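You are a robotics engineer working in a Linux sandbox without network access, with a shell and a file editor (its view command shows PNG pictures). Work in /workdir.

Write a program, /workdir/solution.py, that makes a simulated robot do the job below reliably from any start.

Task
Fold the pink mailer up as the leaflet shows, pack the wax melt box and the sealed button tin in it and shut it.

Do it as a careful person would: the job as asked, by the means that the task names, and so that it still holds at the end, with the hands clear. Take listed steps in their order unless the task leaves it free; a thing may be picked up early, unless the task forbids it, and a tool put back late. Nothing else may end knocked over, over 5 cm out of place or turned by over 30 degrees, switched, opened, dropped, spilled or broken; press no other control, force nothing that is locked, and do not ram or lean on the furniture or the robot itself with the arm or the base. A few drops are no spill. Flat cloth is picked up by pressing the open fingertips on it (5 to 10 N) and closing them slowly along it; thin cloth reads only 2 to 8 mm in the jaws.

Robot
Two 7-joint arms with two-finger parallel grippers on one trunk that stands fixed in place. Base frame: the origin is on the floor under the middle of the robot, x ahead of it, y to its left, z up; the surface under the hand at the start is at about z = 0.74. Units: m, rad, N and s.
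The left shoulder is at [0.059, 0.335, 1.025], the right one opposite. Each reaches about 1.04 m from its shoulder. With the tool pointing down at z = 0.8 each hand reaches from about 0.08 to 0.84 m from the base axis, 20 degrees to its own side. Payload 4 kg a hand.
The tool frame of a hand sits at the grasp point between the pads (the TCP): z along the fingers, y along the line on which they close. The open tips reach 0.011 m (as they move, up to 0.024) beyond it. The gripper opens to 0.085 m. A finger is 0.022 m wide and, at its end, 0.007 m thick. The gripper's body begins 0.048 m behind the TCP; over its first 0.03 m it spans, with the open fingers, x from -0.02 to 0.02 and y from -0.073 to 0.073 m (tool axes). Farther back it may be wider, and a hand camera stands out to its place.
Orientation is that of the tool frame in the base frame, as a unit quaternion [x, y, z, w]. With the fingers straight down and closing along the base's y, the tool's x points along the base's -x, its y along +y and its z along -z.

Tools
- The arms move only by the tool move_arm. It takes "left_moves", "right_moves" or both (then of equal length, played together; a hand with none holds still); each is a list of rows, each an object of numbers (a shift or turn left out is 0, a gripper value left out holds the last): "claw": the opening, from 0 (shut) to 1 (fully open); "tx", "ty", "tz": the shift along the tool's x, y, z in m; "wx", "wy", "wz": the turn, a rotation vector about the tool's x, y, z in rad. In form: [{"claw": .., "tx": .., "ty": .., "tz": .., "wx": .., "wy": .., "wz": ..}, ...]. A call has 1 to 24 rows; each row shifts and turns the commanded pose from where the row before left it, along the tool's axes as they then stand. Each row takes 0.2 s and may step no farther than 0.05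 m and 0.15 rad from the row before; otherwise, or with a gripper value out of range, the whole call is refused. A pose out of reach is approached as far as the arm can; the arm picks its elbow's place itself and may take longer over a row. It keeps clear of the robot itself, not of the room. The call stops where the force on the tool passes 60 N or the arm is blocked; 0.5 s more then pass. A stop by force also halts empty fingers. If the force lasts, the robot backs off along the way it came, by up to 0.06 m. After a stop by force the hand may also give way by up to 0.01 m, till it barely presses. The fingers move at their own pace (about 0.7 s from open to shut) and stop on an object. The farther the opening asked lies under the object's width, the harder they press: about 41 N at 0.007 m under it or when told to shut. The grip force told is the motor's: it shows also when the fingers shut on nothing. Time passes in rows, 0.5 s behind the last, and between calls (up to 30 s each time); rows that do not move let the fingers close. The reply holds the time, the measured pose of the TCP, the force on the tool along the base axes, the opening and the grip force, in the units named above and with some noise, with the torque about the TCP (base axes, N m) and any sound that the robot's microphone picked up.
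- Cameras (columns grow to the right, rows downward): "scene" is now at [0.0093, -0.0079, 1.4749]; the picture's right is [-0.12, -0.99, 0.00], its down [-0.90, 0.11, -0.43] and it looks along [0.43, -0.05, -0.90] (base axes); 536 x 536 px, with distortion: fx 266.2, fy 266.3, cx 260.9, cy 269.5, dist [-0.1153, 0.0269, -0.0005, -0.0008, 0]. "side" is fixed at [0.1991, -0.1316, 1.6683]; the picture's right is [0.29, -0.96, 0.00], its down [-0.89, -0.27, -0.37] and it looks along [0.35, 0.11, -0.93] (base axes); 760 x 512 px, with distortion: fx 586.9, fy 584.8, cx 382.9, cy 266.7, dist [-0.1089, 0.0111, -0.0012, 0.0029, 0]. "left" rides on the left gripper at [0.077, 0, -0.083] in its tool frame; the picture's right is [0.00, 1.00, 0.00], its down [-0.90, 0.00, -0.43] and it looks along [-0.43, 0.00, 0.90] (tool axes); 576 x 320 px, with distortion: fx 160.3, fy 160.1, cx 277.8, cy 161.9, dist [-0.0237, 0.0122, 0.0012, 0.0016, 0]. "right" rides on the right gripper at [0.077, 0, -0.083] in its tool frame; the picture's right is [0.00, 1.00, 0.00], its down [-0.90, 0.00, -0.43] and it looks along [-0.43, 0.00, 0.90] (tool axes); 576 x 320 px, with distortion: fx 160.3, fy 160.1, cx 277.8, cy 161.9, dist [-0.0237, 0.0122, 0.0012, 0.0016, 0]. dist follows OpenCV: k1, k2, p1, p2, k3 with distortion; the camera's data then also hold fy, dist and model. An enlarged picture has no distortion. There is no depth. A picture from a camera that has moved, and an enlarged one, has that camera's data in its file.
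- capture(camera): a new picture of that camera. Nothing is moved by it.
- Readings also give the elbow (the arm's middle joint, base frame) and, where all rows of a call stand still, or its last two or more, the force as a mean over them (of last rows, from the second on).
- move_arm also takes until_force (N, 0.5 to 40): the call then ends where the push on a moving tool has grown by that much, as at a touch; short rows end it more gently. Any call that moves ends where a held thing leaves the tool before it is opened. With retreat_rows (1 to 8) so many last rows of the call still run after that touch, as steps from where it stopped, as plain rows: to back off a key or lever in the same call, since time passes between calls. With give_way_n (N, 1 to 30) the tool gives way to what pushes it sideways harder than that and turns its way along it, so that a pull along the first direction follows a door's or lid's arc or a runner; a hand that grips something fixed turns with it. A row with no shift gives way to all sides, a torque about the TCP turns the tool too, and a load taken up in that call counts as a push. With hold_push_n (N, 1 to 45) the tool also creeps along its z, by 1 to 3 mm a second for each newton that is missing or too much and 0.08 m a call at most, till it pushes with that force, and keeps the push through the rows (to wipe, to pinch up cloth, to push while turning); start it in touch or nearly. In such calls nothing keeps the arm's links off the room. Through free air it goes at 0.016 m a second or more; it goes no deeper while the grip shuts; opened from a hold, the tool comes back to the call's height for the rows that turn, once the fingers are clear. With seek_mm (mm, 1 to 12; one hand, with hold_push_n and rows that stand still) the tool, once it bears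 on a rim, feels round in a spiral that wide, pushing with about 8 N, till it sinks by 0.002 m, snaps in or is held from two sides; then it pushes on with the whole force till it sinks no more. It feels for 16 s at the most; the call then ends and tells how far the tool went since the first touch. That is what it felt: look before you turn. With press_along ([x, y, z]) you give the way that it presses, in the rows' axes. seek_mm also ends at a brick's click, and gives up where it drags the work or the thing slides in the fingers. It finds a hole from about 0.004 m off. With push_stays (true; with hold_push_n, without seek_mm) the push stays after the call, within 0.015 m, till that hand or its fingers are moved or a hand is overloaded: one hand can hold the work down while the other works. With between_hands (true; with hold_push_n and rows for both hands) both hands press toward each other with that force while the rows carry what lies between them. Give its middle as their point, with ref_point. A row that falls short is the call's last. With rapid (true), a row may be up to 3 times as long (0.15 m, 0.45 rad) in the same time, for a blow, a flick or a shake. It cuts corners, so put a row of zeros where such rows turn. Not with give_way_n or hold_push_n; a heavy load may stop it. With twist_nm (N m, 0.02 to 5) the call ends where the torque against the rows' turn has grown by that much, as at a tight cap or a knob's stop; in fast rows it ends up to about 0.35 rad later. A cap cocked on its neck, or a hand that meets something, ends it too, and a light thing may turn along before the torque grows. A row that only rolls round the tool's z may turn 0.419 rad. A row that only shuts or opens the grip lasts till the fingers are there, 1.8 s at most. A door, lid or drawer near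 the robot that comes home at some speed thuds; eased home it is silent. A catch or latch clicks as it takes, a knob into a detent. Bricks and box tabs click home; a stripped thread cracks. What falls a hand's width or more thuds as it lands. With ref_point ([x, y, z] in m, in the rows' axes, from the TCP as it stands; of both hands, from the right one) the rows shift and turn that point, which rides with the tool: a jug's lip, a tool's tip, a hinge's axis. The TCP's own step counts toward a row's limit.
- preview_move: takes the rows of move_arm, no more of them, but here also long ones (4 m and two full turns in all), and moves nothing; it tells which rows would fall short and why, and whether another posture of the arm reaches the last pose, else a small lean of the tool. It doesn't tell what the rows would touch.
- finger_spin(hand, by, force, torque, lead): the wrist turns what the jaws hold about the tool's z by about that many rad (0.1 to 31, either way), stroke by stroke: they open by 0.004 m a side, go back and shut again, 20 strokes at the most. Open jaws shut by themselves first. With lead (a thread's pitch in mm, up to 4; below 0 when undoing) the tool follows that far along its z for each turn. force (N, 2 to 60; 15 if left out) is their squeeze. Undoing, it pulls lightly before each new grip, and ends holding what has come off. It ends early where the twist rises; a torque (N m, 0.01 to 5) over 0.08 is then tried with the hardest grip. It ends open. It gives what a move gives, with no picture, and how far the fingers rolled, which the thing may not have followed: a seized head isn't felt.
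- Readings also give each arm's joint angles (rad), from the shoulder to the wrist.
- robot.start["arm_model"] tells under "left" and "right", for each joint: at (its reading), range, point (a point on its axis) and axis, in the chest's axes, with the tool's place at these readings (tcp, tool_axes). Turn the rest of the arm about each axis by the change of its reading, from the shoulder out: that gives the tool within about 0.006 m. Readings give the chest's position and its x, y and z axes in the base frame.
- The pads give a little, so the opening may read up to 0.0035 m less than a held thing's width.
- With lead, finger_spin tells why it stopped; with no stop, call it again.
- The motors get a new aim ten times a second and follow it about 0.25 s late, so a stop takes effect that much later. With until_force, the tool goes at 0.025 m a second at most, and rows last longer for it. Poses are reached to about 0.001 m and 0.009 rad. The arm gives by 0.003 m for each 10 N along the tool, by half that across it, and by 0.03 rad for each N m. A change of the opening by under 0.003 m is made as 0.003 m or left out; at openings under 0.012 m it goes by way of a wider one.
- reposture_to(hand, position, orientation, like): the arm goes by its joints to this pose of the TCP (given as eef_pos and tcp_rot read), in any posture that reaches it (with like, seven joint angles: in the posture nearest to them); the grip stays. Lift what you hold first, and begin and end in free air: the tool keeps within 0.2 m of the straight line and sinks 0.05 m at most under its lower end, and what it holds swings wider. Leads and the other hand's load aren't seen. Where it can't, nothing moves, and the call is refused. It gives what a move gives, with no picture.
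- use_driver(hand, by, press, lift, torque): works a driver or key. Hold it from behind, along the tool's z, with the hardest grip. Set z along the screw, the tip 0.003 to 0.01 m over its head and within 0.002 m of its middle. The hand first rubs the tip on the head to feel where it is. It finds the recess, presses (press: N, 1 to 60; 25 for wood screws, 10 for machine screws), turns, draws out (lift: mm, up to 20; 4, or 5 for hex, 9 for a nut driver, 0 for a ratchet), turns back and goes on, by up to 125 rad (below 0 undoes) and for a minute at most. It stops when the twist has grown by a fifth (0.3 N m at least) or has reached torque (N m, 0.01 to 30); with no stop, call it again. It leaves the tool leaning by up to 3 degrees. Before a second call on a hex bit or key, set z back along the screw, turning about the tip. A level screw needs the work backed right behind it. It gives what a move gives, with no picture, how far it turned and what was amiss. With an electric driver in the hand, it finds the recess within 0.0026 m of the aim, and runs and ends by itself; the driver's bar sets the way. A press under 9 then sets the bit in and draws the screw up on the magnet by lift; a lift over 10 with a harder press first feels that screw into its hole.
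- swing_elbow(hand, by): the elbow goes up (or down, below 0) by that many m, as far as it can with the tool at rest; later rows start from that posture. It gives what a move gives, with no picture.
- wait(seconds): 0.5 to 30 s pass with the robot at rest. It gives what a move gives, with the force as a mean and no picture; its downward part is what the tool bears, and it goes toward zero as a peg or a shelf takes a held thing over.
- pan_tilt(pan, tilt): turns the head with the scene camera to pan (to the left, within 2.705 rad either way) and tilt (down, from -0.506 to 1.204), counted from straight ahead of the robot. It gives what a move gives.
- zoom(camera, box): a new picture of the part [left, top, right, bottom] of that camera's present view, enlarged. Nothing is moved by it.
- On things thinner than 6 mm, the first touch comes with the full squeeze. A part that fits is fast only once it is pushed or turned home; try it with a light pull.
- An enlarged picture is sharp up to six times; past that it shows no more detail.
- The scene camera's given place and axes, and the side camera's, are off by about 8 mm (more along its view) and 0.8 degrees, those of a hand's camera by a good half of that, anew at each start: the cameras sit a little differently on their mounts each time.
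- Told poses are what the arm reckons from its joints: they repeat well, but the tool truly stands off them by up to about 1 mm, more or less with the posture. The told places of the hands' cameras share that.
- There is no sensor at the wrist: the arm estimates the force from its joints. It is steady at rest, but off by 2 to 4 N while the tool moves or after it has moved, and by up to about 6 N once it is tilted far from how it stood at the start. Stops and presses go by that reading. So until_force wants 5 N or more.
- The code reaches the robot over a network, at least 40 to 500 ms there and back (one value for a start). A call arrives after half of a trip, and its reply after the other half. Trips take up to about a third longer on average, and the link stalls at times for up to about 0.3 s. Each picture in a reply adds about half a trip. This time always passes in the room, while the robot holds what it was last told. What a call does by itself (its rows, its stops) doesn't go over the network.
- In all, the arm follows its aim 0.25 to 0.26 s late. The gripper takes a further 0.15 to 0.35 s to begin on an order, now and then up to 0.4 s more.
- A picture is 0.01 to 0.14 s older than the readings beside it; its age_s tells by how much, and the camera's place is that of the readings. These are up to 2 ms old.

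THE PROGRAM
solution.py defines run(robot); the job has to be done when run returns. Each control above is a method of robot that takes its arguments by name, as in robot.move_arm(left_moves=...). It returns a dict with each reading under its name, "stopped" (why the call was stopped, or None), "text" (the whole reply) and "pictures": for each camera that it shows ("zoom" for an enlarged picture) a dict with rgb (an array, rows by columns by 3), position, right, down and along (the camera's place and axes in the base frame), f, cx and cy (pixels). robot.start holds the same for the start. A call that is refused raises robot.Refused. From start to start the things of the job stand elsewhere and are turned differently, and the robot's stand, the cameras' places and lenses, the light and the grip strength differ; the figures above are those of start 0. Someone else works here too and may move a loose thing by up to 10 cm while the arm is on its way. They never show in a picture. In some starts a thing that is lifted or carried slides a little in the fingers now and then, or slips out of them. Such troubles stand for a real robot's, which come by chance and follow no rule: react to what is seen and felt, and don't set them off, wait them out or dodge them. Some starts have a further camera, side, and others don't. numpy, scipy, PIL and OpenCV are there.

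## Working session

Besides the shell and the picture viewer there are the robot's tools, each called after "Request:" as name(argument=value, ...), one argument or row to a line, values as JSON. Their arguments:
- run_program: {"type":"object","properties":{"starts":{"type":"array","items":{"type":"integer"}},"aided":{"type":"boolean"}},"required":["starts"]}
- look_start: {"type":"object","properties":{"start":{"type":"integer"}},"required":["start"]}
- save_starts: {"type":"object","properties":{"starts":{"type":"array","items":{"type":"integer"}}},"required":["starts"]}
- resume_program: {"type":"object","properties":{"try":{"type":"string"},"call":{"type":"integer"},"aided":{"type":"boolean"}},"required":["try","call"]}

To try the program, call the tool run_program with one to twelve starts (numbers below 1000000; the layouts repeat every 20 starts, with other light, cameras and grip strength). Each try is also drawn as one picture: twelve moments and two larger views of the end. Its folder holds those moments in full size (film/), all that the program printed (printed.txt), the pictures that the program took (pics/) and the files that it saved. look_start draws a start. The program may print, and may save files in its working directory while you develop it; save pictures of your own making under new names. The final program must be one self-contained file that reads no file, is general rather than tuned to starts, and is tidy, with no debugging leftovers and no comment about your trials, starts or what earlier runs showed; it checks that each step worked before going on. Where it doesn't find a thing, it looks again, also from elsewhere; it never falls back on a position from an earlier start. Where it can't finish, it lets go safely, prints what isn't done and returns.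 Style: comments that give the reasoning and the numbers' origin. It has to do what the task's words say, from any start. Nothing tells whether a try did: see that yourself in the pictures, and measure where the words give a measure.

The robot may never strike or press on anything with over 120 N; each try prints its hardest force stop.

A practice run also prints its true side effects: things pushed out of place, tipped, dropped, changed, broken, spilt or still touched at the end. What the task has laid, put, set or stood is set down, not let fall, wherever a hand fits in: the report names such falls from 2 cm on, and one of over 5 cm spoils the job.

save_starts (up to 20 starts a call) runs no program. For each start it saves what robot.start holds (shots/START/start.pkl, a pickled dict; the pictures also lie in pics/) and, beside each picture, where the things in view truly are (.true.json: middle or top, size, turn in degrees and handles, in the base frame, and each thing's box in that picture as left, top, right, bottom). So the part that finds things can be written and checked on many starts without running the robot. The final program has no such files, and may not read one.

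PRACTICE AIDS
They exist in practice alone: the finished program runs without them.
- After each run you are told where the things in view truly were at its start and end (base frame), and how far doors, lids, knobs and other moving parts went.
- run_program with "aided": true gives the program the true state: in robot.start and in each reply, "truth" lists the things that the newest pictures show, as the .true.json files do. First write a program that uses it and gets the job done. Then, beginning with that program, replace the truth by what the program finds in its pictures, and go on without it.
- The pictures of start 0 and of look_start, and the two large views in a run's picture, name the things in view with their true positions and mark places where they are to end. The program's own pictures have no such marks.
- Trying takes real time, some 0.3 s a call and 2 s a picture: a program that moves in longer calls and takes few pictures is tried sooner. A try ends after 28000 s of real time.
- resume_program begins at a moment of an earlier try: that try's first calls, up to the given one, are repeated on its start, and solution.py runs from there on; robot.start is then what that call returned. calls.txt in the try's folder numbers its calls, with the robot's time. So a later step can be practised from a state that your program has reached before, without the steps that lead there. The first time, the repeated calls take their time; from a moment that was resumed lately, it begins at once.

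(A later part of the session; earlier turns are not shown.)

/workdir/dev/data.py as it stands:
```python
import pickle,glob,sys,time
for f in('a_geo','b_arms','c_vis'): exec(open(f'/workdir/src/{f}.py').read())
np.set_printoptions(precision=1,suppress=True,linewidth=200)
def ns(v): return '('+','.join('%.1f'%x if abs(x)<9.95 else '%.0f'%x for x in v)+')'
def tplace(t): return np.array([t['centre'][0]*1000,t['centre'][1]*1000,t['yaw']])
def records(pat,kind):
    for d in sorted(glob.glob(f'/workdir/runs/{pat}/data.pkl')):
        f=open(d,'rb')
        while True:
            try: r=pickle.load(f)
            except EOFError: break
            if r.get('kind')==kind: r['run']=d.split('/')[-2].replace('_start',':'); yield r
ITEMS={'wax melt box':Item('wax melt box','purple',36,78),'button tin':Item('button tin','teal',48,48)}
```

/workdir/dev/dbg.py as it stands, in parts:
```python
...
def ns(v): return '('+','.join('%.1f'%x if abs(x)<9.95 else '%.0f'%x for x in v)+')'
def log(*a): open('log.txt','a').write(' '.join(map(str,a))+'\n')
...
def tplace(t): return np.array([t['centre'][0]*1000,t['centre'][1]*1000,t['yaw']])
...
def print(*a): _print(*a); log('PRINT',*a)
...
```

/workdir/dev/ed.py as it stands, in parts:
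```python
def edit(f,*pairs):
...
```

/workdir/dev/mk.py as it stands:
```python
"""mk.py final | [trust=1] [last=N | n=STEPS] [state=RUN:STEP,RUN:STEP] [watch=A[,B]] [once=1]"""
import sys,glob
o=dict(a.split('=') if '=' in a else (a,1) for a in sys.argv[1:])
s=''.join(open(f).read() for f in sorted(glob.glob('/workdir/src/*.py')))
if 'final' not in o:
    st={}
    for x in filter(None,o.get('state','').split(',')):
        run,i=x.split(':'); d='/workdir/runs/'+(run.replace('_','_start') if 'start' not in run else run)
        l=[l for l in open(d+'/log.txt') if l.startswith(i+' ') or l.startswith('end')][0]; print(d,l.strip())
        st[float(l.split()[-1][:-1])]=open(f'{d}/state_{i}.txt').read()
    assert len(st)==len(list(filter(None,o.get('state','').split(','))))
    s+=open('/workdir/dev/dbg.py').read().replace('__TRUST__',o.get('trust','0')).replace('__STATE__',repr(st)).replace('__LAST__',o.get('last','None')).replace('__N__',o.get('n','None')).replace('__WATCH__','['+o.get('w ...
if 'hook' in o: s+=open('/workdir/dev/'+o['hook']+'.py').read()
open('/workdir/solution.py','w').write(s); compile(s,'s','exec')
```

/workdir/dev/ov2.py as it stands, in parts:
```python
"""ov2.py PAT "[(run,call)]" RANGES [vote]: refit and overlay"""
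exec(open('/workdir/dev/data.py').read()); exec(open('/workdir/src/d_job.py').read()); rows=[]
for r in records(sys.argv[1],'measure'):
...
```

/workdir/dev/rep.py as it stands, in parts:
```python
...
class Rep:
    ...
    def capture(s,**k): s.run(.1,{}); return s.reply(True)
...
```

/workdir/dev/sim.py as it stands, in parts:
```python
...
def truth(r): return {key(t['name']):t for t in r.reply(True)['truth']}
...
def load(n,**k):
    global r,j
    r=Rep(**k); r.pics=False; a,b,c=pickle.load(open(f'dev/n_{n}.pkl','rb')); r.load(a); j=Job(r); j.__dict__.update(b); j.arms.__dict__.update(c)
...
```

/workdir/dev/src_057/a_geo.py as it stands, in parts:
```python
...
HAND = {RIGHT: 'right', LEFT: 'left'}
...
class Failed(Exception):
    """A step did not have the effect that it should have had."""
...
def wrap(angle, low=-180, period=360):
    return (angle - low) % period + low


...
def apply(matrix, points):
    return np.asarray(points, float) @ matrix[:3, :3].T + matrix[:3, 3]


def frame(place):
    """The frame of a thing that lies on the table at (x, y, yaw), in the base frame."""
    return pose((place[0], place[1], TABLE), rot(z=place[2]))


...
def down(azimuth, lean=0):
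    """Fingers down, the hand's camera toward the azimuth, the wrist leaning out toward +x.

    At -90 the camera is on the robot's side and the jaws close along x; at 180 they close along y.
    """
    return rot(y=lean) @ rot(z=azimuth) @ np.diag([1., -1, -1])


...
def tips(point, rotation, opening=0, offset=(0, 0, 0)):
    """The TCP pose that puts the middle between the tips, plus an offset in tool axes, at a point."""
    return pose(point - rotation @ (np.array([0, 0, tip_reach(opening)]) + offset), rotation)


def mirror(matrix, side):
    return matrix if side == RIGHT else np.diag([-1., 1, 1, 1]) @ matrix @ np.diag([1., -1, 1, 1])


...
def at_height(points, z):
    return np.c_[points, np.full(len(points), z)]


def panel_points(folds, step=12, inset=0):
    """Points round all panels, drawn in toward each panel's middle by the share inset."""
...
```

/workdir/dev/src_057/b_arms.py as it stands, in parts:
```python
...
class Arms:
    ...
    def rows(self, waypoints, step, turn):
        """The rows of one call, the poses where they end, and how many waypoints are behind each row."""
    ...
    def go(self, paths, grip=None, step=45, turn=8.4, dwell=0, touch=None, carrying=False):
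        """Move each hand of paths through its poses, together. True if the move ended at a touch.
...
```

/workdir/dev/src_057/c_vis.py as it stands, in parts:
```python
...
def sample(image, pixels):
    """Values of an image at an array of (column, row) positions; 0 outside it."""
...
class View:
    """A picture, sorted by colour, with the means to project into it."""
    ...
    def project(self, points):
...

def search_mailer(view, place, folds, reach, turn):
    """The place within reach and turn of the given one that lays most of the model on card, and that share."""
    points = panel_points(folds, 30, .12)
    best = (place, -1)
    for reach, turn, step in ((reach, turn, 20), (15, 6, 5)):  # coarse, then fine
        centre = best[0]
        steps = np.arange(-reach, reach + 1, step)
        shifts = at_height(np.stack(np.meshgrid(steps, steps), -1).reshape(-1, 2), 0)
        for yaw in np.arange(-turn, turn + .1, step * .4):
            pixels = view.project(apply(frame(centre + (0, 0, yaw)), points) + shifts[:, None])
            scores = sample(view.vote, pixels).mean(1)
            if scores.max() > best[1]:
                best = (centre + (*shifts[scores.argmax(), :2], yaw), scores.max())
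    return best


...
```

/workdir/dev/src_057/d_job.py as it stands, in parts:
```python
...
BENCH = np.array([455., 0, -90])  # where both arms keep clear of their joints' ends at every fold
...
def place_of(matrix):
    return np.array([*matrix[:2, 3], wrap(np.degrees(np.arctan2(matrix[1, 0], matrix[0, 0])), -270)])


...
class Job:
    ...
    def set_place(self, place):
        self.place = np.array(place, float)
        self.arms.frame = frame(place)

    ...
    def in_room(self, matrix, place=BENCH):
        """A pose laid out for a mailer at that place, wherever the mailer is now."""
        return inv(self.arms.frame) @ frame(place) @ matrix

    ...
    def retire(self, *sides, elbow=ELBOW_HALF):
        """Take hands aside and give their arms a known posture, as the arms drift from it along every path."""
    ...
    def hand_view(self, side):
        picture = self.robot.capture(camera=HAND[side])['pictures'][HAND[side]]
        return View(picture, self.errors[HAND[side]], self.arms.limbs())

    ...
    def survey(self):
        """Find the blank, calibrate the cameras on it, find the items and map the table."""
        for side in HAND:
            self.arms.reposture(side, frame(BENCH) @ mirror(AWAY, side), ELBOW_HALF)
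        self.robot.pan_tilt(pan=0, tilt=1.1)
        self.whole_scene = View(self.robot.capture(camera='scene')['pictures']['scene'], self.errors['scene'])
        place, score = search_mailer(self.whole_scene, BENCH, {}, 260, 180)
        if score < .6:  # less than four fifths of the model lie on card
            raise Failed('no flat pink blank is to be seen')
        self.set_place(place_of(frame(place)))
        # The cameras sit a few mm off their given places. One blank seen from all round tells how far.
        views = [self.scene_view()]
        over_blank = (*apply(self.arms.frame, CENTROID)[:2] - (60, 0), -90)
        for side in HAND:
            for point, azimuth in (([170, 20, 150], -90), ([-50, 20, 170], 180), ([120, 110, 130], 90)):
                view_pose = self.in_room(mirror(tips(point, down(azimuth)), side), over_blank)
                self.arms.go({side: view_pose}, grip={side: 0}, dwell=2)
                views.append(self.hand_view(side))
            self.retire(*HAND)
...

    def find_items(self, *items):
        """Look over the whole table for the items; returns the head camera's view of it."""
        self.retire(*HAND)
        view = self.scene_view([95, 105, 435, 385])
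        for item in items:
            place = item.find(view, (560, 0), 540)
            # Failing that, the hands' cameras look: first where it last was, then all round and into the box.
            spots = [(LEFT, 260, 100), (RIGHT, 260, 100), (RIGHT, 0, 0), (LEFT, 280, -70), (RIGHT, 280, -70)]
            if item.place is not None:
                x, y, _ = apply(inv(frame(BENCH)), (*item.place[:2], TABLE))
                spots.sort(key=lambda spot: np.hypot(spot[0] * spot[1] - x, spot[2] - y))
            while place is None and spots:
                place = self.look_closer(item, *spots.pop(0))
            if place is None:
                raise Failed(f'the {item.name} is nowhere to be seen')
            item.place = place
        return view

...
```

```bash
cd /workdir; for d in runs/057_*; do echo -n "$(basename $d): "; grep -o 'back=[0-9]*/[0-9]*' $d/log.txt | tr '\n' ' '; grep 'flap=' $d/log.txt | tail -1 | grep -oE 'lid=.*' | tr '\n' ' '; echo; grep -E 'PRINT|SHORT|F\(|!|reposture' $d/log.txt | grep -v 'PRINT done' | cut -c1-170; done; python3 - <<'E'
import sys
sys.argv=['x']
exec(open('/workdir/dev/data.py').read())
L={}
for r in records('057_*','measure'): L[r['run']]=r
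for k,r in L.items(): print(k,[(n,r['truth'][n]['now'],r['truth'][n]['centre'][2]) for n in r['fresh'] if 'wing' in n or n in('lid','flap')])
E
grep -B12 -A12 'did not close' runs/057_start26/log.txt | cut -c1-150
```

```text
057_start13: back=89/89 back=82/82 back=82/82 back=87/88 back=89/88 lid=89/-31? flap=80/-0?   
   63> lF(0.8,6.6,42)
057_start16: back=88/88 back=82/82 back=81/80 back=88/88 back=89/88 lid=90/-29? flap=84/-0?   
057_start18: back=88/86 back=82/81 back=82/82 back=88/88 back=89/88 lid=90/-30? flap=84/-0?   
057_start26: back=89/88 back=83/82 back=83/83 back=88/88 back=89/88 lid=88/-30? flap=81/-0?   
PRINT pack the button tin: the fingers did not close on the button tin
057_start27: back=88/88 back=81/81 back=83/83 back=89/90 back=89/90 lid=90/-31? flap=84/-0?   
057_start29: back=92/92 back=82/82 back=83/83 back=88/88 back=88/88 lid=88/-30? flap=80/0?   
   101> lF(-0.6,6.6,42)
057_start3: back=87/87 back=81/81 back=81/81 back=88/88 back=89/88 lid=87/-29? flap=82/-0?   
057_start31: back=90/90 back=83/82 back=82/82 back=87/88 back=89/88 lid=88/-30? flap=84/-0?   
057_start34: back=86/85 back=81/81 back=81/80 back=89/88 back=90/88 lid=87/-28? flap=83/-0?   
057_start37: back=88/88 back=83/82 back=83/83 back=87/88 back=89/88 lid=90/-31? flap=84/-0?   
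057_start5: back=86/85 back=81/80 back=80/80 back=88/88 back=90/88 lid=86/-26? flap=82/0?   
   55> reposture right 2s got (-1.1,0.9,-2.0,1.8,0.8,1.7,1.7) None
057_start8: back=87/86 back=81/81 back=80/79 back=88/88 back=89/88 lid=90/-28? flap=84/-0?   
057:13 [('right wing', 91.0, 0.78), ('left wing', 89.5, 0.78)]
057:16 [('right wing', 92.1, 0.78), ('left wing', 93.6, 0.78)]
057:18 [('left wing', 92.6, 0.78), ('right wing', 91.0, 0.78)]
057:26 [('right wing', 89.7, 0.78), ('left wing', 91.6, 0.78)]
057:27 [('right wing', 94.1, 0.78), ('left wing', 92.3, 0.78)]
057:29 [('right wing', 90.4, 0.78), ('left wing', 93.9, 0.78)]
057:3 [('left wing', 91.4, 0.78), ('right wing', 91.1, 0.78)]
057:31 [('right wing', 90.5, 0.78), ('left wing', 90.6, 0.78)]
057:34 [('right wing', 91.1, 0.78), ('left wing', 91.9, 0.78)]
057:37 [('left wing', 89.7, 0.78), ('right wing', 89.1, 0.78)]
057:5 [('right wing', 91.8, 0.78), ('left wing', 90.2, 0.78)]
057:8 [('left wing', 91.7, 0.78), ('right wing', 91.7, 0.78)]
  231 wax true(600,251,-150) z8 err(-0.6,-1.3,-1.4)
   237> stopped in row 1 (left hand): the force on the tool changed by as much as was asked; the c
  242 M(458,-0.4,-91) err(-0.8,-0.4,0.3) lid-30  
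  243 wax true(460,21,179) z11 err(-0.4,-1.5,-1.3)
  243 push_aside 
  251 M(459,5.4,-91) err(-0.5,-0.6,0.0) lid-30  
  252 wax true(460,45,179) z11 err(1.1,-0.5,1.2)
9 pack the button tin @253 496s
  256 but true(600,-261,19) z8 err(-0.7,2.1,0.0)
  257 M(459,5.8,-91) err(-0.3,-0.2,-0.0)  
  259 but true(600,-261,19) z8 err(1.2,-0.7,-0.0)
  261 but true(559,-270,15) z8 err(36,7.8,-0.0)
PRINT pack the button tin: the fingers did not close on the button tin
  264 withdraw 
  270 but true(508,-281,11) z8 err(-1.1,2.2,0.0)
  271 M(459,5.8,-91) err(-0.3,-0.2,-0.1)  
  273 but true(508,-281,11) z8 err(-0.1,-0.5,-0.0)
  275 but true(508,-281,11) z8 err(0.3,-1.0,-0.0)
  286 M(459,5.8,-91) err(-0.1,-0.2,-0.0) lid-30  
  287 but true(459,-12,32) z11 err(0.1,-0.9,0.0)
10 crease the flap @288 534s
  292 M(459,5.4,-91) err(-0.4,-0.6,-0.1) lid-30  
  297 slide (455,0.0,-90)
  301 M(456,-0.4,-90) err(0.4,-1.4,-0.4) lid=-27/-30?  
11 fold the wings @307 571s
```

```bash
cd /workdir; python3 - <<'E'
exec(open('/workdir/dev/ed.py').read())
edit('src/d_job.py',
("""        self.whole_scene = View(self.robot.capture(camera='scene')""","""        self.set_place(place_of(frame(place)))
""","""        self.whole_scene = View(self.robot.capture(camera='scene')['pictures']['scene'], self.errors['scene'])
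        place = self.find_blank()
"""),
("""        place = self.find_blank()
        self.set_place(place_of(frame(place)))
""","""        self.set_place(self.find_blank())
"""),
("""    def find_items(self, *items):
""","""    def find_blank(self):
        \"\"\"Look for the flat blank with the head camera and, failing that, with each hand's from high above.\"\"\"
        for side in (None, *HAND):
            view = self.whole_scene
            if side:
                self.arms.go({side: self.in_room(mirror(tips([40, -20, 330], down(-90)), side))}, grip={side: 0})
                view = self.hand_view(side)
                self.retire(side)
            place, score = search_mailer(view, BENCH, {}, 260, 180)
            if score > .6:  # four fifths of the model lie on card
                return place_of(frame(place))
        raise Failed('no flat pink blank is to be seen')

    def find_items(self, *items):
"""))
E
cat > dev/h_blank.py <<'E'

_sm=search_mailer; CNT=[0]
def search_mailer(view,place,folds,reach,turn):
    p,s=_sm(view,place,folds,reach,turn)
    if reach==260:
        CNT[0]+=1; t=P.truth.get('pink mailer'); log('search',CNT[0],ns(p),'%.2f'%s,t and ns(tplace(t)))
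        if CNT[0]<3: s=0
    return p,s
E
sed -n '/def survey/,/def find_items/p' src/d_job.py; python3 dev/mk.py last=1 once=1 hook=h_blank
```

```text
    def survey(self):
        """Find the blank, calibrate the cameras on it, find the items and map the table."""
        for side in HAND:
            self.arms.reposture(side, frame(BENCH) @ mirror(AWAY, side), ELBOW_HALF)
        self.robot.pan_tilt(pan=0, tilt=1.1)
        self.whole_scene = View(self.robot.capture(camera='scene')['pictures']['scene'], self.errors['scene'])
        self.set_place(self.find_blank())
        # The cameras sit a few mm off their given places. One blank seen from all round tells how far.
        views = [self.scene_view()]
        over_blank = (*apply(self.arms.frame, CENTROID)[:2] - (60, 0), -90)
        for side in HAND:
            for point, azimuth in (([170, 20, 150], -90), ([-50, 20, 170], 180), ([120, 110, 130], 90)):
                view_pose = self.in_room(mirror(tips(point, down(azimuth)), side), over_blank)
                self.arms.go({side: view_pose}, grip={side: 0}, dwell=2)
                views.append(self.hand_view(side))
            self.retire(*HAND)
        views.append(self.scene_view())
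        for error in self.errors.values():
            error[:] = 0
        places = [fit_mailer([view], self.place, {})[0] for view in (views[0], views[-1])]
        if np.abs(places[0] - places[1]).max() > 3:
            raise Failed('the blank was moved while it was being looked at')
        place = places[0]
        for _ in range(2):
            place, _, support = fit_mailer(views[:-1], place, {}, errors=list(self.errors.values()))
        if support < 500:
            raise Failed('the pictures of the blank do not agree')
        self.set_place(place)
        view = self.find_items(self.wax, self.tin)
        self.room = Room(view, np.vstack([apply(self.arms.frame, panel_points({}))[:, :2],
                                          *(item.footprint(item.place) for item in (self.wax, self.tin))]))
        # Folded, the mailer and the hands behind it take the room of this strip.
        self.bench = self.room.nearest_free(BENCH, at_height([(x, 205) for x in range(-120, 121, 20)]
                                                             + [(x, 0) for x in (-235, 235)], 0))

    def find_blank(self):
        """Look for the flat blank with the head camera and, failing that, with each hand's from high above."""
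        for side in (None, *HAND):
            view = self.whole_scene
            if side:
                self.arms.go({side: self.in_room(mirror(tips([40, -20, 330], down(-90)), side))}, grip={side: 0})
                view = self.hand_view(side)
                self.retire(side)
            place, score = search_mailer(view, BENCH, {}, 260, 180)
            if score > .6:  # four fifths of the model lie on card
                return place_of(frame(place))
        raise Failed('no flat pink blank is to be seen')

    def find_items(self, *items):
```

Request:
run_program(
  starts=[3,9,13],
  aided=true,
)

```text
start 3: the program ran to its end; ended at 78 s after 31 calls; force stops 0; side effects: none; picture: runs/058_start3/film.png
truly, at the start (base frame, m): pink mailer middle [0.534, -0.122, 0.741], turned -59.0 degrees; wax melt box middle [0.531, 0.214, 0.748], turned -172.0 degrees; pink mailer inside top [0.537, -0.12, 0.743], turned -59.0 degrees; sealed button tin middle [0.631, -0.386, 0.748], turned 19.0 degrees; pink mailer right front ear middle [0.52, -0.262, 0.741], turned to -0.0 degrees (shut 90.0, open 0.0); pink mailer right inner wall middle [0.635, -0.291, 0.741], turned to 0.0 degrees (shut 90.0, open 0.0); pink mailer right wall top middle [0.617, -0.261, 0.741], turned to 0.0 degrees (shut 90.0, open 0.0); pink mailer right outer wall middle [0.599, -0.23, 0.741], turned to -0.0 degrees (shut 90.0, open 0.0); pink mailer left inner wall middle [0.432, 0.047, 0.741], turned to 0.0 degrees (shut 90.0, open 0.0); pink mailer left back ear middle [0.547, 0.018, 0.741], turned to 0.0 degrees (shut 90.0, open 0.0); pink mailer left lid wing middle [0.623, 0.055, 0.741], turned to 0.0 degrees (shut 90.0, open 0.0); brass v letter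 middle [0.64, -0.577, 0.754], turned -90.0 degrees; pink mailer left wall top middle [0.45, 0.017, 0.741], turned to 0.0 degrees (shut 90.0, open 0.0); pink mailer left outer wall middle [0.469, -0.014, 0.741], turned to -0.0 degrees (shut 90.0, open 0.0); pink mailer front wall middle [0.461, -0.166, 0.741], turned to 0.0 degrees (shut 90.0, open 0.0); corrugated card layer middle [0.479, 0.362, 0.754], turned -90.0 degrees
truly, at the end (base frame, m): pink mailer middle [0.534, -0.122, 0.741], turned -59.0 degrees; wax melt box middle [0.531, 0.214, 0.748], turned -172.0 degrees; pink mailer inside top [0.537, -0.12, 0.743], turned -59.0 degrees; sealed button tin middle [0.631, -0.386, 0.748], turned 19.0 degrees; pink viola blotter middle [0.396, 0.362, 0.754], turned -90.0 degrees; corrugated card layer middle [0.479, 0.362, 0.754], turned -90.0 degrees; ribbed drying rack middle [0.521, 0.362, 0.746], turned -90.0 degrees; blue daisy blotter middle [0.562, 0.362, 0.754], turned -90.0 degrees; pink mailer right front ear middle [0.52, -0.262, 0.741], turned to -0.0 degrees (shut 90.0, open 0.0); pink mailer front wall middle [0.461, -0.166, 0.741], turned to 0.0 degrees (shut 90.0, open 0.0); flower press base middle [0.542, 0.57, 0.772], turned -90.0 degrees; corrugated card layer middle [0.645, 0.362, 0.754], turned -90.0 degrees; pink mailer right wall top middle [0.617, -0.261, 0.741], turned to 0.0 degrees (shut 90.0, open 0.0); pink mailer right outer wall middle [0.599, -0.23, 0.741], turned to -0.0 degrees (shut 90.0, open 0.0); pink mailer right inner wall middle [0.635, -0.291, 0.741], turned to 0.0 degrees (shut 90.0, open 0.0); brass wing nut middle [0.648, 0.498, 0.757], turned -90.0 degrees
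truly, parts that move: pink mailer right front ear turns from 90 (shut) to 0 (open) degrees: -0 at the start, -0 to -0 on the way, -0 at the end; pink mailer right inner wall turns from 90 (shut) to 0 (open) degrees: 0 at the start, 0 to 0 on the way, 0 at the end; pink mailer right wall top turns from 90 (shut) to 0 (open) degrees: 0 at the start, 0 to 0 on the way, 0 at the end; pink mailer right outer wall turns from 90 (shut) to 0 (open) degrees: -0 at the start, -0 to -0 on the way, -0 at the end; pink mailer left inner wall turns from 90 (shut) to 0 (open) degrees: 0 at the start, 0 to 0 on the way, 0 at the end; pink mailer left back ear turns from 90 (shut) to 0 (open) degrees: 0 at the start, 0 to 0 on the way, 0 at the end; pink mailer left lid wing turns from 90 (shut) to 0 (open) degrees: 0 at the start, 0 to 0 on the way, 0 at the end; pink mailer left wall top turns from 90 (shut) to 0 (open) degrees: 0 at the start, 0 to 0 on the way, 0 at the end
done

start 9: the program ran to its end; ended at 64 s after 31 calls; force stops 0; side effects: none; picture: runs/058_start9/film.png
truly, at the start (base frame, m): pink mailer middle [0.468, -0.027, 0.741], turned 39.0 degrees; wax melt box middle [0.608, 0.234, 0.748], turned 159.0 degrees; pink mailer inside top [0.465, -0.024, 0.743], turned 39.0 degrees; sealed button tin middle [0.584, -0.243, 0.748], turned -40.0 degrees; pink mailer right lid wing middle [0.443, 0.17, 0.741], turned to 0.0 degrees (shut 90.0, open 0.0); pink mailer right back ear middle [0.503, 0.109, 0.741], turned to 0.0 degrees (shut 90.0, open 0.0); pink mailer left front ear middle [0.433, -0.163, 0.741], turned to -0.0 degrees (shut 90.0, open 0.0); pink mailer front wall middle [0.522, -0.093, 0.741], turned to 0.0 degrees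 (shut 90.0, open 0.0); pink mailer right wall top middle [0.593, 0.076, 0.741], turned to 0.0 degrees (shut 90.0, open 0.0); pink mailer right inner wall middle [0.621, 0.098, 0.741], turned to 0.0 degrees (shut 90.0, open 0.0); pink mailer right outer wall middle [0.566, 0.053, 0.741], turned to -0.0 degrees (shut 90.0, open 0.0); pink mailer lid middle [0.361, 0.103, 0.741], turned to -0.0 degrees (shut 90.0, open 0.0); pink mailer tuck flap middle [0.311, 0.165, 0.741], turned to -0.0 degrees (shut 90.0, open 0.0); pink mailer left outer wall middle [0.37, -0.107, 0.741], turned to -0.0 degrees (shut 90.0, open 0.0); pink mailer back wall middle [0.414, 0.039, 0.741], turned to -0.0 degrees (shut 90.0, open 0.0); pink mailer left wall top middle [0.343, -0.13, 0.741], turned to 0.0 degrees (shut 90.0, open 0.0)
truly, at the end (base frame, m): pink mailer middle [0.468, -0.027, 0.741], turned 39.0 degrees; wax melt box middle [0.608, 0.234, 0.748], turned 159.0 degrees; pink mailer inside top [0.465, -0.024, 0.743], turned 39.0 degrees; sealed button tin middle [0.584, -0.243, 0.748], turned -40.0 degrees; corrugated card layer middle [0.379, 0.462, 0.754], turned -90.0 degrees; ribbed drying rack middle [0.42, 0.462, 0.746], turned -90.0 degrees; blue daisy blotter middle [0.462, 0.462, 0.754], turned -90.0 degrees; pink viola blotter middle [0.296, 0.462, 0.754], turned -90.0 degrees; brass v letter middle [0.54, -0.477, 0.754], turned -90.0 degrees; corrugated card layer middle [0.545, 0.462, 0.754], turned -90.0 degrees; brass k letter middle [0.54, -0.527, 0.754], turned -90.0 degrees; pink mailer right lid wing middle [0.443, 0.17, 0.741], turned to 0.0 degrees (shut 90.0, open 0.0); pink mailer left front ear middle [0.433, -0.163, 0.741], turned to -0.0 degrees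 (shut 90.0, open 0.0); brass diamond ornament middle [0.606, -0.477, 0.754], turned -90.0 degrees; pink mailer tuck flap middle [0.311, 0.165, 0.741], turned to -0.0 degrees (shut 90.0, open 0.0); pink mailer left inner wall middle [0.315, -0.152, 0.741], turned to 0.0 degrees (shut 90.0, open 0.0)
truly, parts that move: pink mailer right lid wing turns from 90 (shut) to 0 (open) degrees: 0 at the start, 0 to 0 on the way, 0 at the end; pink mailer right back ear turns from 90 (shut) to 0 (open) degrees: 0 at the start, 0 to 0 on the way, 0 at the end; pink mailer left front ear turns from 90 (shut) to 0 (open) degrees: -0 at the start, -0 to -0 on the way, -0 at the end; pink mailer front wall turns from 90 (shut) to 0 (open) degrees: 0 at the start, 0 to 0 on the way, 0 at the end; pink mailer right wall top turns from 90 (shut) to 0 (open) degrees: 0 at the start, 0 to 0 on the way, 0 at the end; pink mailer right inner wall turns from 90 (shut) to 0 (open) degrees: 0 at the start, 0 to 0 on the way, 0 at the end; pink mailer right outer wall turns from 90 (shut) to 0 (open) degrees: -0 at the start, -0 to -0 on the way, -0 at the end; pink mailer lid turns from 90 (shut) to 0 (open) degrees: -0 at the start, -0 to -0 on the way, -0 at the end
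done

start 13: the program ran to its end; ended at 64 s after 31 calls; force stops 0; side effects: none; picture: runs/058_start13/film.png
truly, at the start (base frame, m): pink mailer middle [0.371, -0.053, 0.741], turned -114.0 degrees; wax melt box middle [0.56, 0.224, 0.748], turned -100.0 degrees; pink mailer inside top [0.375, -0.055, 0.743], turned -114.0 degrees; sealed button tin middle [0.518, -0.306, 0.748], turned 82.0 degrees; pink mailer left inner wall middle [0.451, 0.127, 0.741], turned to 0.0 degrees (shut 90.0, open 0.0); pink mailer left wall top middle [0.437, 0.095, 0.741], turned to 0.0 degrees (shut 90.0, open 0.0); pink mailer left back ear middle [0.494, 0.016, 0.741], turned to 0.0 degrees (shut 90.0, open 0.0); pink mailer left outer wall middle [0.423, 0.062, 0.741], turned to -0.0 degrees (shut 90.0, open 0.0); pink mailer left lid wing middle [0.568, -0.025, 0.741], turned to 0.0 degrees (shut 90.0, open 0.0); pink mailer left front ear middle [0.341, 0.084, 0.741], turned to -0.0 degrees (shut 90.0, open 0.0); pink mailer right lid wing middle [0.482, -0.218, 0.741], turned to 0.0 degrees (shut 90.0, open 0.0); brass v letter middle [0.54, -0.527, 0.754], turned -90.0 degrees; brass diamond ornament middle [0.606, -0.527, 0.754], turned -90.0 degrees; pink mailer back wall middle [0.449, -0.088, 0.741], turned to -0.0 degrees (shut 90.0, open 0.0); pink mailer lid middle [0.525, -0.122, 0.741], turned to -0.0 degrees (shut 90.0, open 0.0); pink mailer right back ear middle [0.402, -0.19, 0.741], turned to 0.0 degrees (shut 90.0, open 0.0)
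truly, at the end (base frame, m): pink mailer middle [0.371, -0.053, 0.741], turned -114.0 degrees; wax melt box middle [0.56, 0.224, 0.748], turned -100.0 degrees; pink mailer inside top [0.375, -0.055, 0.743], turned -114.0 degrees; sealed button tin middle [0.518, -0.306, 0.748], turned 82.0 degrees; corrugated card layer middle [0.379, 0.412, 0.754], turned -90.0 degrees; ribbed drying rack middle [0.421, 0.412, 0.746], turned -90.0 degrees; blue daisy blotter middle [0.462, 0.412, 0.754], turned -90.0 degrees; pink viola blotter middle [0.296, 0.412, 0.754], turned -90.0 degrees; corrugated card layer middle [0.545, 0.412, 0.754], turned -90.0 degrees; pink mailer right inner wall middle [0.291, -0.233, 0.741], turned to 0.0 degrees (shut 90.0, open 0.0); pink mailer right lid wing middle [0.482, -0.218, 0.741], turned to 0.0 degrees (shut 90.0, open 0.0); pink mailer right back ear middle [0.402, -0.19, 0.741], turned to 0.0 degrees (shut 90.0, open 0.0); brass v letter middle [0.54, -0.527, 0.754], turned -90.0 degrees; pink mailer right wall top middle [0.306, -0.201, 0.741], turned to 0.0 degrees (shut 90.0, open 0.0); brass wing nut middle [0.548, 0.548, 0.757], turned -90.0 degrees; pink mailer right outer wall middle [0.32, -0.168, 0.741], turned to -0.0 degrees (shut 90.0, open 0.0)
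truly, parts that move: pink mailer left inner wall turns from 90 (shut) to 0 (open) degrees: 0 at the start, 0 to 0 on the way, 0 at the end; pink mailer left wall top turns from 90 (shut) to 0 (open) degrees: 0 at the start, 0 to 0 on the way, 0 at the end; pink mailer left back ear turns from 90 (shut) to 0 (open) degrees: 0 at the start, 0 to 0 on the way, 0 at the end; pink mailer left outer wall turns from 90 (shut) to 0 (open) degrees: -0 at the start, -0 to -0 on the way, -0 at the end; pink mailer left lid wing turns from 90 (shut) to 0 (open) degrees: 0 at the start, 0 to 0 on the way, 0 at the end; pink mailer left front ear turns from 90 (shut) to 0 (open) degrees: -0 at the start, -0 to -0 on the way, -0 at the end; pink mailer right lid wing turns from 90 (shut) to 0 (open) degrees: 0 at the start, 0 to 0 on the way, 0 at the end; pink mailer back wall turns from 90 (shut) to 0 (open) degrees: -0 at the start, -0 to -0 on the way, -0 at the end
done
```

```bash
cd /workdir; cut -c1-200 runs/058_*/log.txt
```

```text
0 find the mailer and the items @0 0s
search 1 (380,-60,-114) 0.99 (371,-53,-114)
search 2 (375,-55,-114) 0.99 (371,-53,-114)
search 3 (375,-50,-114) 0.92 (371,-53,-114)
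  31 wax true(560,224,-100) z8 err(-0.2,-1.6,1.3)
  31 but true(518,-306,82) z8 err(0.2,1.8,0.0)
end @31 61s
PRINT done
0 find the mailer and the items @0 0s
search 1 (525,-125,-58) 0.77 (534,-122,-59)
search 2 (540,-115,-60) 0.60 (534,-122,-59)
search 3 (535,-115,-58) 0.70 (534,-122,-59)
  31 wax true(531,214,-172) z8 err(0.8,-2.1,-1.4)
  31 but true(631,-386,19) z8 err(-2.5,1.2,0.0)
end @31 74s
PRINT done
0 find the mailer and the items @0 0s
search 1 (485,-25,40) 1.00 (468,-27,39)
search 2 (460,-30,40) 0.99 (468,-27,39)
search 3 (465,-25,40) 0.97 (468,-27,39)
  31 wax true(608,234,159) z8 err(-0.5,-2.3,-1.7)
  31 but true(584,-243,-40) z8 err(-2.0,-0.7,0.0)
end @31 61s
PRINT done
```

```bash
cd /workdir; cat > /tmp/sc.py <<'E'
import sys,json
sys.argv=['x']
exec(open('/workdir/dev/data.py').read())
from multiprocessing import Pool
BENCH=np.array([455.,0,-90])
def f(d):
    fs=[x for x in sorted(glob.glob(d+'/pics/*_scene.png')) if not x.split('/')[-1].startswith('000')]
    if not fs: return d,None
    j=json.load(open(fs[0][:-4]+'.json')); j['rgb']=cv2.imread(fs[0])[:,:,::-1]
    p,s=search_mailer(View(j,np.zeros(6)),BENCH,{},260,180)
    return d,round(float(s),2),fs[0]
ds=sorted(glob.glob('/workdir/runs/04[4-9]_*')+glob.glob('/workdir/runs/057_*'),key=lambda d:int(d.split('start')[1])%20)
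with Pool(8) as p: R=p.map(f,ds)
print(' '.join(f"{r[0].split('start')[1]}:{r[1]}" for r in R if r[1]))
print([r[2] for r in R if r[1] and r[1]<.8])
E
python3 /tmp/sc.py
```

```text
0:0.75 0:0.77 0:0.75 0:0.77 1:0.68 21:0.93 2:0.99 22:0.99 3:0.77 3:0.77 23:0.88 3:0.77 4:0.76 24:0.97 4:0.78 5:0.76 5:0.76 26:0.7 26:0.71 26:0.7 27:0.98 27:0.99 8:0.92 8:0.92 29:0.84 9:1.0 29:0.82 29:0.84 10:0.97 11:0.78 11:0.76 31:0.89 12:0.99 12:0.99 13:0.99 33:0.79 33:0.8 13:0.99 14:0.88 14:0.88 34:0.73 35:0.64 35:0.64 15:0.75 16:0.77 16:0.77 16:0.77 36:0.64 16:0.77 37:0.99 17:0.98 17:0.98 17:0.98 37:0.99 18:0.86 38:0.97 18:0.86 19:1.0 39:0.85 19:1.0
['/workdir/runs/049_start0/pics/005_scene.png', '/workdir/runs/047_start0/pics/005_scene.png', '/workdir/runs/046_start0/pics/005_scene.png', '/workdir/runs/048_start0/pics/005_scene.png', '/workdir/runs/047_start1/pics/005_scene.png', '/workdir/runs/046_start3/pics/006_scene.png', '/workdir/runs/047_start3/pics/006_scene.png', '/workdir/runs/057_start3/pics/006_scene.png', '/workdir/runs/047_start4/pics/006_scene.png', '/workdir/runs/046_start4/pics/006_scene.png', '/workdir/runs/047_start5/pics/005_scene.png', '/workdir/runs/057_start5/pics/005_scene.png', '/workdir/runs/048_start26/pics/005_scene.png', '/workdir/runs/049_start26/pics/005_scene.png', '/workdir/runs/057_start26/pics/005_scene.png', '/workdir/runs/047_start11/pics/005_scene.png', '/workdir/runs/046_start11/pics/005_scene.png', '/workdir/runs/049_start33/pics/005_scene.png', '/workdir/runs/057_start34/pics/005_scene.png', '/workdir/runs/048_start35/pics/005_scene.png', '/workdir/runs/049_start35/pics/005_scene.png', '/workdir/runs/046_start15/pics/005_scene.png', '/workdir/runs/047_start16/pics/005_scene.png', '/workdir/runs/048_start16/pics/005_scene.png', '/workdir/runs/049_start16/pics/005_scene.png',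 '/workdir/runs/048_start36/pics/005_scene.png', '/workdir/runs/057_start16/pics/005_scene.png']
```

```bash
cd /workdir; cat > /tmp/sv.py <<'E'
import sys,json
sys.argv=['x']
exec(open('/workdir/dev/data.py').read())
BENCH=np.array([455.,0,-90]); rows=[]
for f in ('049_start35/pics/005','048_start36/pics/005','047_start1/pics/005'):
    f='/workdir/runs/'+f+'_scene'
    j=json.load(open(f+'.json')); im=cv2.imread(f+'.png'); j['rgb']=im[:,:,::-1]
    v=View(j,np.zeros(6)); p,s=search_mailer(v,BENCH,{},260,180)
    pts=panel_points({},30,.12); px=v.project(apply(frame(p),pts)); vo=sample(v.vote,px)
    sc=[]
    for y in range(0,360,8):
        if abs(wrap(y-p[2]))>30: sc.append((round(float(search_mailer(v,np.array([455,0,y]),{},260,0)[1]),2),int(wrap(y-p[2]))))
    print(f,p,s,(vo>.5).mean(),(vo<-.5).mean(),max(sc))
    a=cv2.resize(im[170:370,150:380],None,fx=2,fy=2); b=cv2.resize(np.uint8(v.vote*127+128)[170:370,150:380],None,fx=2,fy=2,interpolation=0)
    rows.append(np.vstack([a,cv2.cvtColor(b,cv2.COLOR_GRAY2BGR)]))
cv2.imwrite('/workdir/dev/v.png',np.hstack(rows))
E
python3 /tmp/sv.py
```

```text
/workdir/runs/049_start35/pics/005_scene [ 505.   25. -112.] 0.6354862 0.8009708737864077 0.16019417475728157 (0.54, 112)
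/workdir/runs/048_start36/pics/005_scene [ 400.   75. -106.] 0.6404069 0.7961165048543689 0.1650485436893204 (0.57, 122)
/workdir/runs/047_start1/pics/005_scene [335.   0. -68.] 0.6776585 0.8300970873786407 0.14563106796116504 (0.57, 140)
```

View /workdir/dev/v.png

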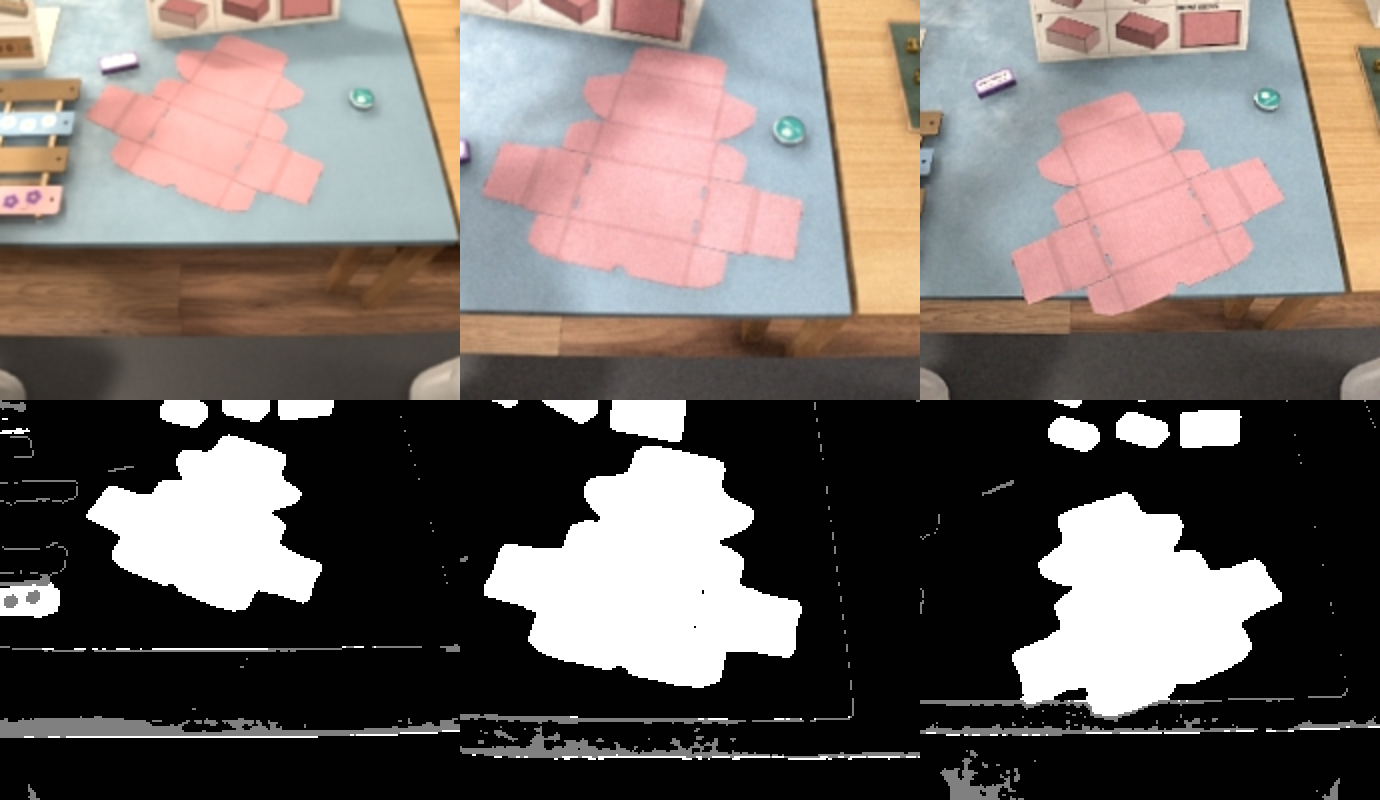

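```bash
cd /workdir; cat > /tmp/sc.py <<'E'
import sys,json
sys.argv=['x']
exec(open('/workdir/dev/data.py').read())
from multiprocessing import Pool
BENCH=np.array([455.,0,-90])
def coarse(view,points,w):
    steps=np.arange(-260,261,20); shifts=at_height(np.stack(np.meshgrid(steps,steps),-1).reshape(-1,2),0); out=[]
    for yaw in np.arange(-180,180,8):
        s=sample(view.vote,view.project(apply(frame(BENCH+(0,0,yaw)),points)+shifts[:,None]))@w
        out.append((s.max(),yaw-90))
    return np.array(out)
def f(d):
    fs=[x for x in sorted(glob.glob(d+'/pics/*_scene.png')) if not x.split('/')[-1].startswith('000')]
    if not fs: return None
    j=json.load(open(fs[0][:-4]+'.json')); j['rgb']=cv2.imread(fs[0])[:,:,::-1]
    v=View(j,np.zeros(6)); p,s=search_mailer(v,BENCH,{},260,180); o=[]
    for ins in (.12,.25,.35,.5):
        P=panel_points({},30,ins); c=coarse(v,P,np.full(len(P),1/len(P))); near=np.abs(wrap(c[:,1]-p[2]))<20
        o+=[c[near,0].max(),c[near,0].max()-c[~near,0].max()]
    return o
ds={int(d.split('start')[1]):d for d in sorted(glob.glob('/workdir/runs/04[4-9]_*')+glob.glob('/workdir/runs/057_*'))}
with Pool(8) as p: R=np.array([r for r in p.map(f,list(ds.values())) if r])
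np.set_printoptions(precision=2); print(len(R)); print(np.sort(R,0)[:4]); print(np.median(R,0))
E
python3 /tmp/sc.py
```

```text
33
[[0.6  0.08 0.69 0.15 0.74 0.17 0.84 0.19]
 [0.63 0.08 0.72 0.16 0.81 0.19 0.88 0.2 ]
 [0.63 0.08 0.74 0.17 0.82 0.19 0.89 0.21]
 [0.64 0.09 0.75 0.17 0.85 0.22 0.9  0.21]]
[0.71 0.13 0.85 0.22 0.9  0.25 0.99 0.26]
```

```bash
cd /workdir; python3 - <<'E'
exec(open('/workdir/dev/ed.py').read())
edit('src/c_vis.py',
("def search_mailer(view, place, folds, reach, turn):","def search_mailer(view, place, folds, reach, turn, inset=.12):"),
("panel_points(folds, 30, .12)","panel_points(folds, 30, inset)"))
edit('src/d_job.py',
("""            place, score = search_mailer(view, BENCH, {}, 260, 180)
            if score > .6:  # four fifths of the model lie on card
                return place_of(frame(place))
""","""            # Points half way in on their panels stay on the card, although the camera is not yet calibrated.
            place, score = search_mailer(view, BENCH, {}, 260, 180, inset=.5)
            if score > .6:  # four fifths of them lie on card
                return place_of(frame(search_mailer(view, place, {}, 20, 8)[0]))
"""))
E
cat > /tmp/sc.py <<'E'
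import sys,json
sys.argv=['x']
exec(open('/workdir/dev/data.py').read())
from multiprocessing import Pool
BENCH=np.array([455.,0,-90])
def f(d):
    fs=[x for x in sorted(glob.glob(d+'/pics/*_scene.png')) if not x.split('/')[-1].startswith('000')]
    if not fs: return None
    j=json.load(open(fs[0][:-4]+'.json')); j['rgb']=cv2.imread(fs[0])[:,:,::-1]
    v=View(j,np.zeros(6)); p,s=search_mailer(v,BENCH,{},260,180)
    q,s2=search_mailer(v,BENCH,{},260,180,.5); q=search_mailer(v,q,{},20,8)[0]
    n=int(d.split('start')[1]); T=[t for f in glob.glob(f'/workdir/shots/{n%20}/pics/*.true.json') for t in json.load(open(f))['things'] if t['name']=='pink mailer'][0]
    e=q-tplace(T); e[2]=wrap(e[2]); e0=p-tplace(T); e0[2]=wrap(e0[2])
    return f'{n}:{s2:.2f}{ns(e)}'+('' if np.allclose(e,e0) else '<-'+ns(e0))
ds={int(d.split('start')[1]):d for d in sorted(glob.glob('/workdir/runs/04[4-9]_*')+glob.glob('/workdir/runs/057_*'))}
with Pool(8) as p: print(*[r for r in p.map(f,list(ds.values())) if r])
E
python3 /tmp/sc.py; for d in runs/04[7-9]_* runs/057_*; do grep -m1 bench $d/log.txt | grep -oE 'right -?[0-9]+ \([^)]*\)' | cut -d' ' -f3; done | sort -u | tr '\n' ' '
```

```text
4:1.00(4.0,-13,-1.0) 10:1.00(2.0,2.0,0.0) 0:1.00(0.0,-1.0,0.0) 11:1.00(-11,4.0,0.0) 14:1.00(-7.0,12,0.0) 15:1.00(-8.0,-1.0,-1.0) 17:1.00(13,-7.0,-1.0) 18:1.00(3.0,0.0,-1.0)<-(3.0,-5.0,1.0) 19:1.00(16,-12,1.0) 2:1.00(11,-6.0,-1.0) 3:1.00(-4.0,-8.0,1.0)<-(-9.0,-3.0,1.0) 8:1.00(-1.0,3.0,1.0) 9:1.00(17,2.0,1.0) 1:1.00(-3.0,14,-1.0) 12:1.00(-9.0,-2.0,0.0) 13:1.00(9.0,-7.0,0.0) 16:1.00(-10,3.0,0.0) 5:1.00(-28,-8.0,0.0) 22:1.00(1.0,-1.0,-1.0) 26:1.00(-8.0,20,-1.0) 27:1.00(17,7.0,-1.0) 29:1.00(7.0,2.0,1.0) 33:1.00(-16,-2.0,0.0) 35:0.98(-23,-6.0,3.0) 36:0.99(0.0,-17,0.0)<-(10,8.0,-4.0) 38:1.00(-12,-10,1.0) 39:1.00(6.0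,-2.0,-1.0) 21:1.00(2.0,-6.0,1.0) 23:1.00(-14,-3.0,-1.0) 24:1.00(-6.0,2.0,-1.0) 37:1.00(3.0,18,1.0) 31:1.00(-16,14,0.0)<-(-16,9.0,0.0) 34:1.00(-2.0,-3.0,0.0)
(-0.3,5.9,15,-0.0,-0.5,0.1) (-0.4,5.9,15,-0.0,-0.5,0.2) (-0.6,4.9,28,-0.4,-0.8,0.6) (-1.0,8.8,-4.2,0.9,-0.3,0.2) (-1.1,-3.7,0.2,0.4,0.0,0.7) (-1.1,-3.7,0.2,0.4,0.1,0.7) (-1.1,4.9,4.7,0.1,-0.2,-0.1) (-1.4,-3.6,0.2,0.4,0.1,0.7) (-1.4,-3.7,0.2,0.4,0.1,0.7) (-1.7,-0.8,-4.6,0.4,-0.3,0.6) (-1.8,2.2,-6.1,1.3,0.7,0.2) (-2.0,-1.0,-4.7,0.4,-0.3,0.6) (-2.0,2.2,-6.1,1.3,0.7,0.2) (-2.2,1.7,-16,0.2,-0.3,-0.8) (-2.6,-11,3.0,0.8,-0.6,0.1) (-2.8,-11,3.0,0.8,-0.6,0.1) (-2.8,5.1,-1.1,0.2,-0.1,-0.3) (-3.1,3.3,7.2,0.4,0.2,-0.2) (-3.2,-1.3,-1.4,-0.1,0.0,1.4) (-3.7,8.1,-6.7,0.4,-0.6,-0.2) (-4.1,-0.4,4.2,1.0,0.3,0.2) (-4.2,-0.5,4.3,1.0,0.3,0.2) (-4.3,-5.0,9.5,0.2,0.1,0.4) (-4.4,4.9,8.9,0.3,0.4,0.4) (-4.5,-4.9,9.4,0.2,0.1,0.4) (-5.2,7.3,25,0.6,0.1,-0.1) (-5.9,5.8,0.4,0.2,0.4,0.4) (-6.1,5.9,0.5,0.2,0.4,0.4) (-6.2,5.9,0.4,0.2,0.4,0.4) (-6.9,5.4,5.8,-0.2,0.1,-0.4) (-7.1,5.4,5.8,-0.2,0.1,-0.4) (0.6,-0.0,9.1,0.5,-0.0,-0.3) (1.3,1.6,-16,0.3,-0.1,0.9) (10,5.6,11,1.4,-0.2,0.5) (2.0,12,6.4,-0.2,0.2,-0.1) (2.2,12,6.3,-0.2,0.2,-0.1) (2.7,-1.4,10,0.6,-0.8,0.5) (3.7,-2.0,6.5,0.5,0.4,-0.0) (3.9,-0.8,10,-0.1,0.7,0.6) (4.1,-0.9,10,-0.1,0.7,0.6) (5.4,-8.7,5.4,0.2,-0.7,0.1) (5.9,5.6,-12,0.6,0.5,0.1) (6.2,1.8,-0.1,0.7,-0.3,0.1) (6.2,5.5,-12,0.6,0.5,0.1) (6.3,5.5,-12,0.6,0.5,0.1) (7.2,8.5,-5.4,0.6,-0.3,-0.2) (7.3,8.6,-5.5,0.6,-0.3,-0.2) (7.5,8.6,-5.5,0.6,-0.3,-0.2) 
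```

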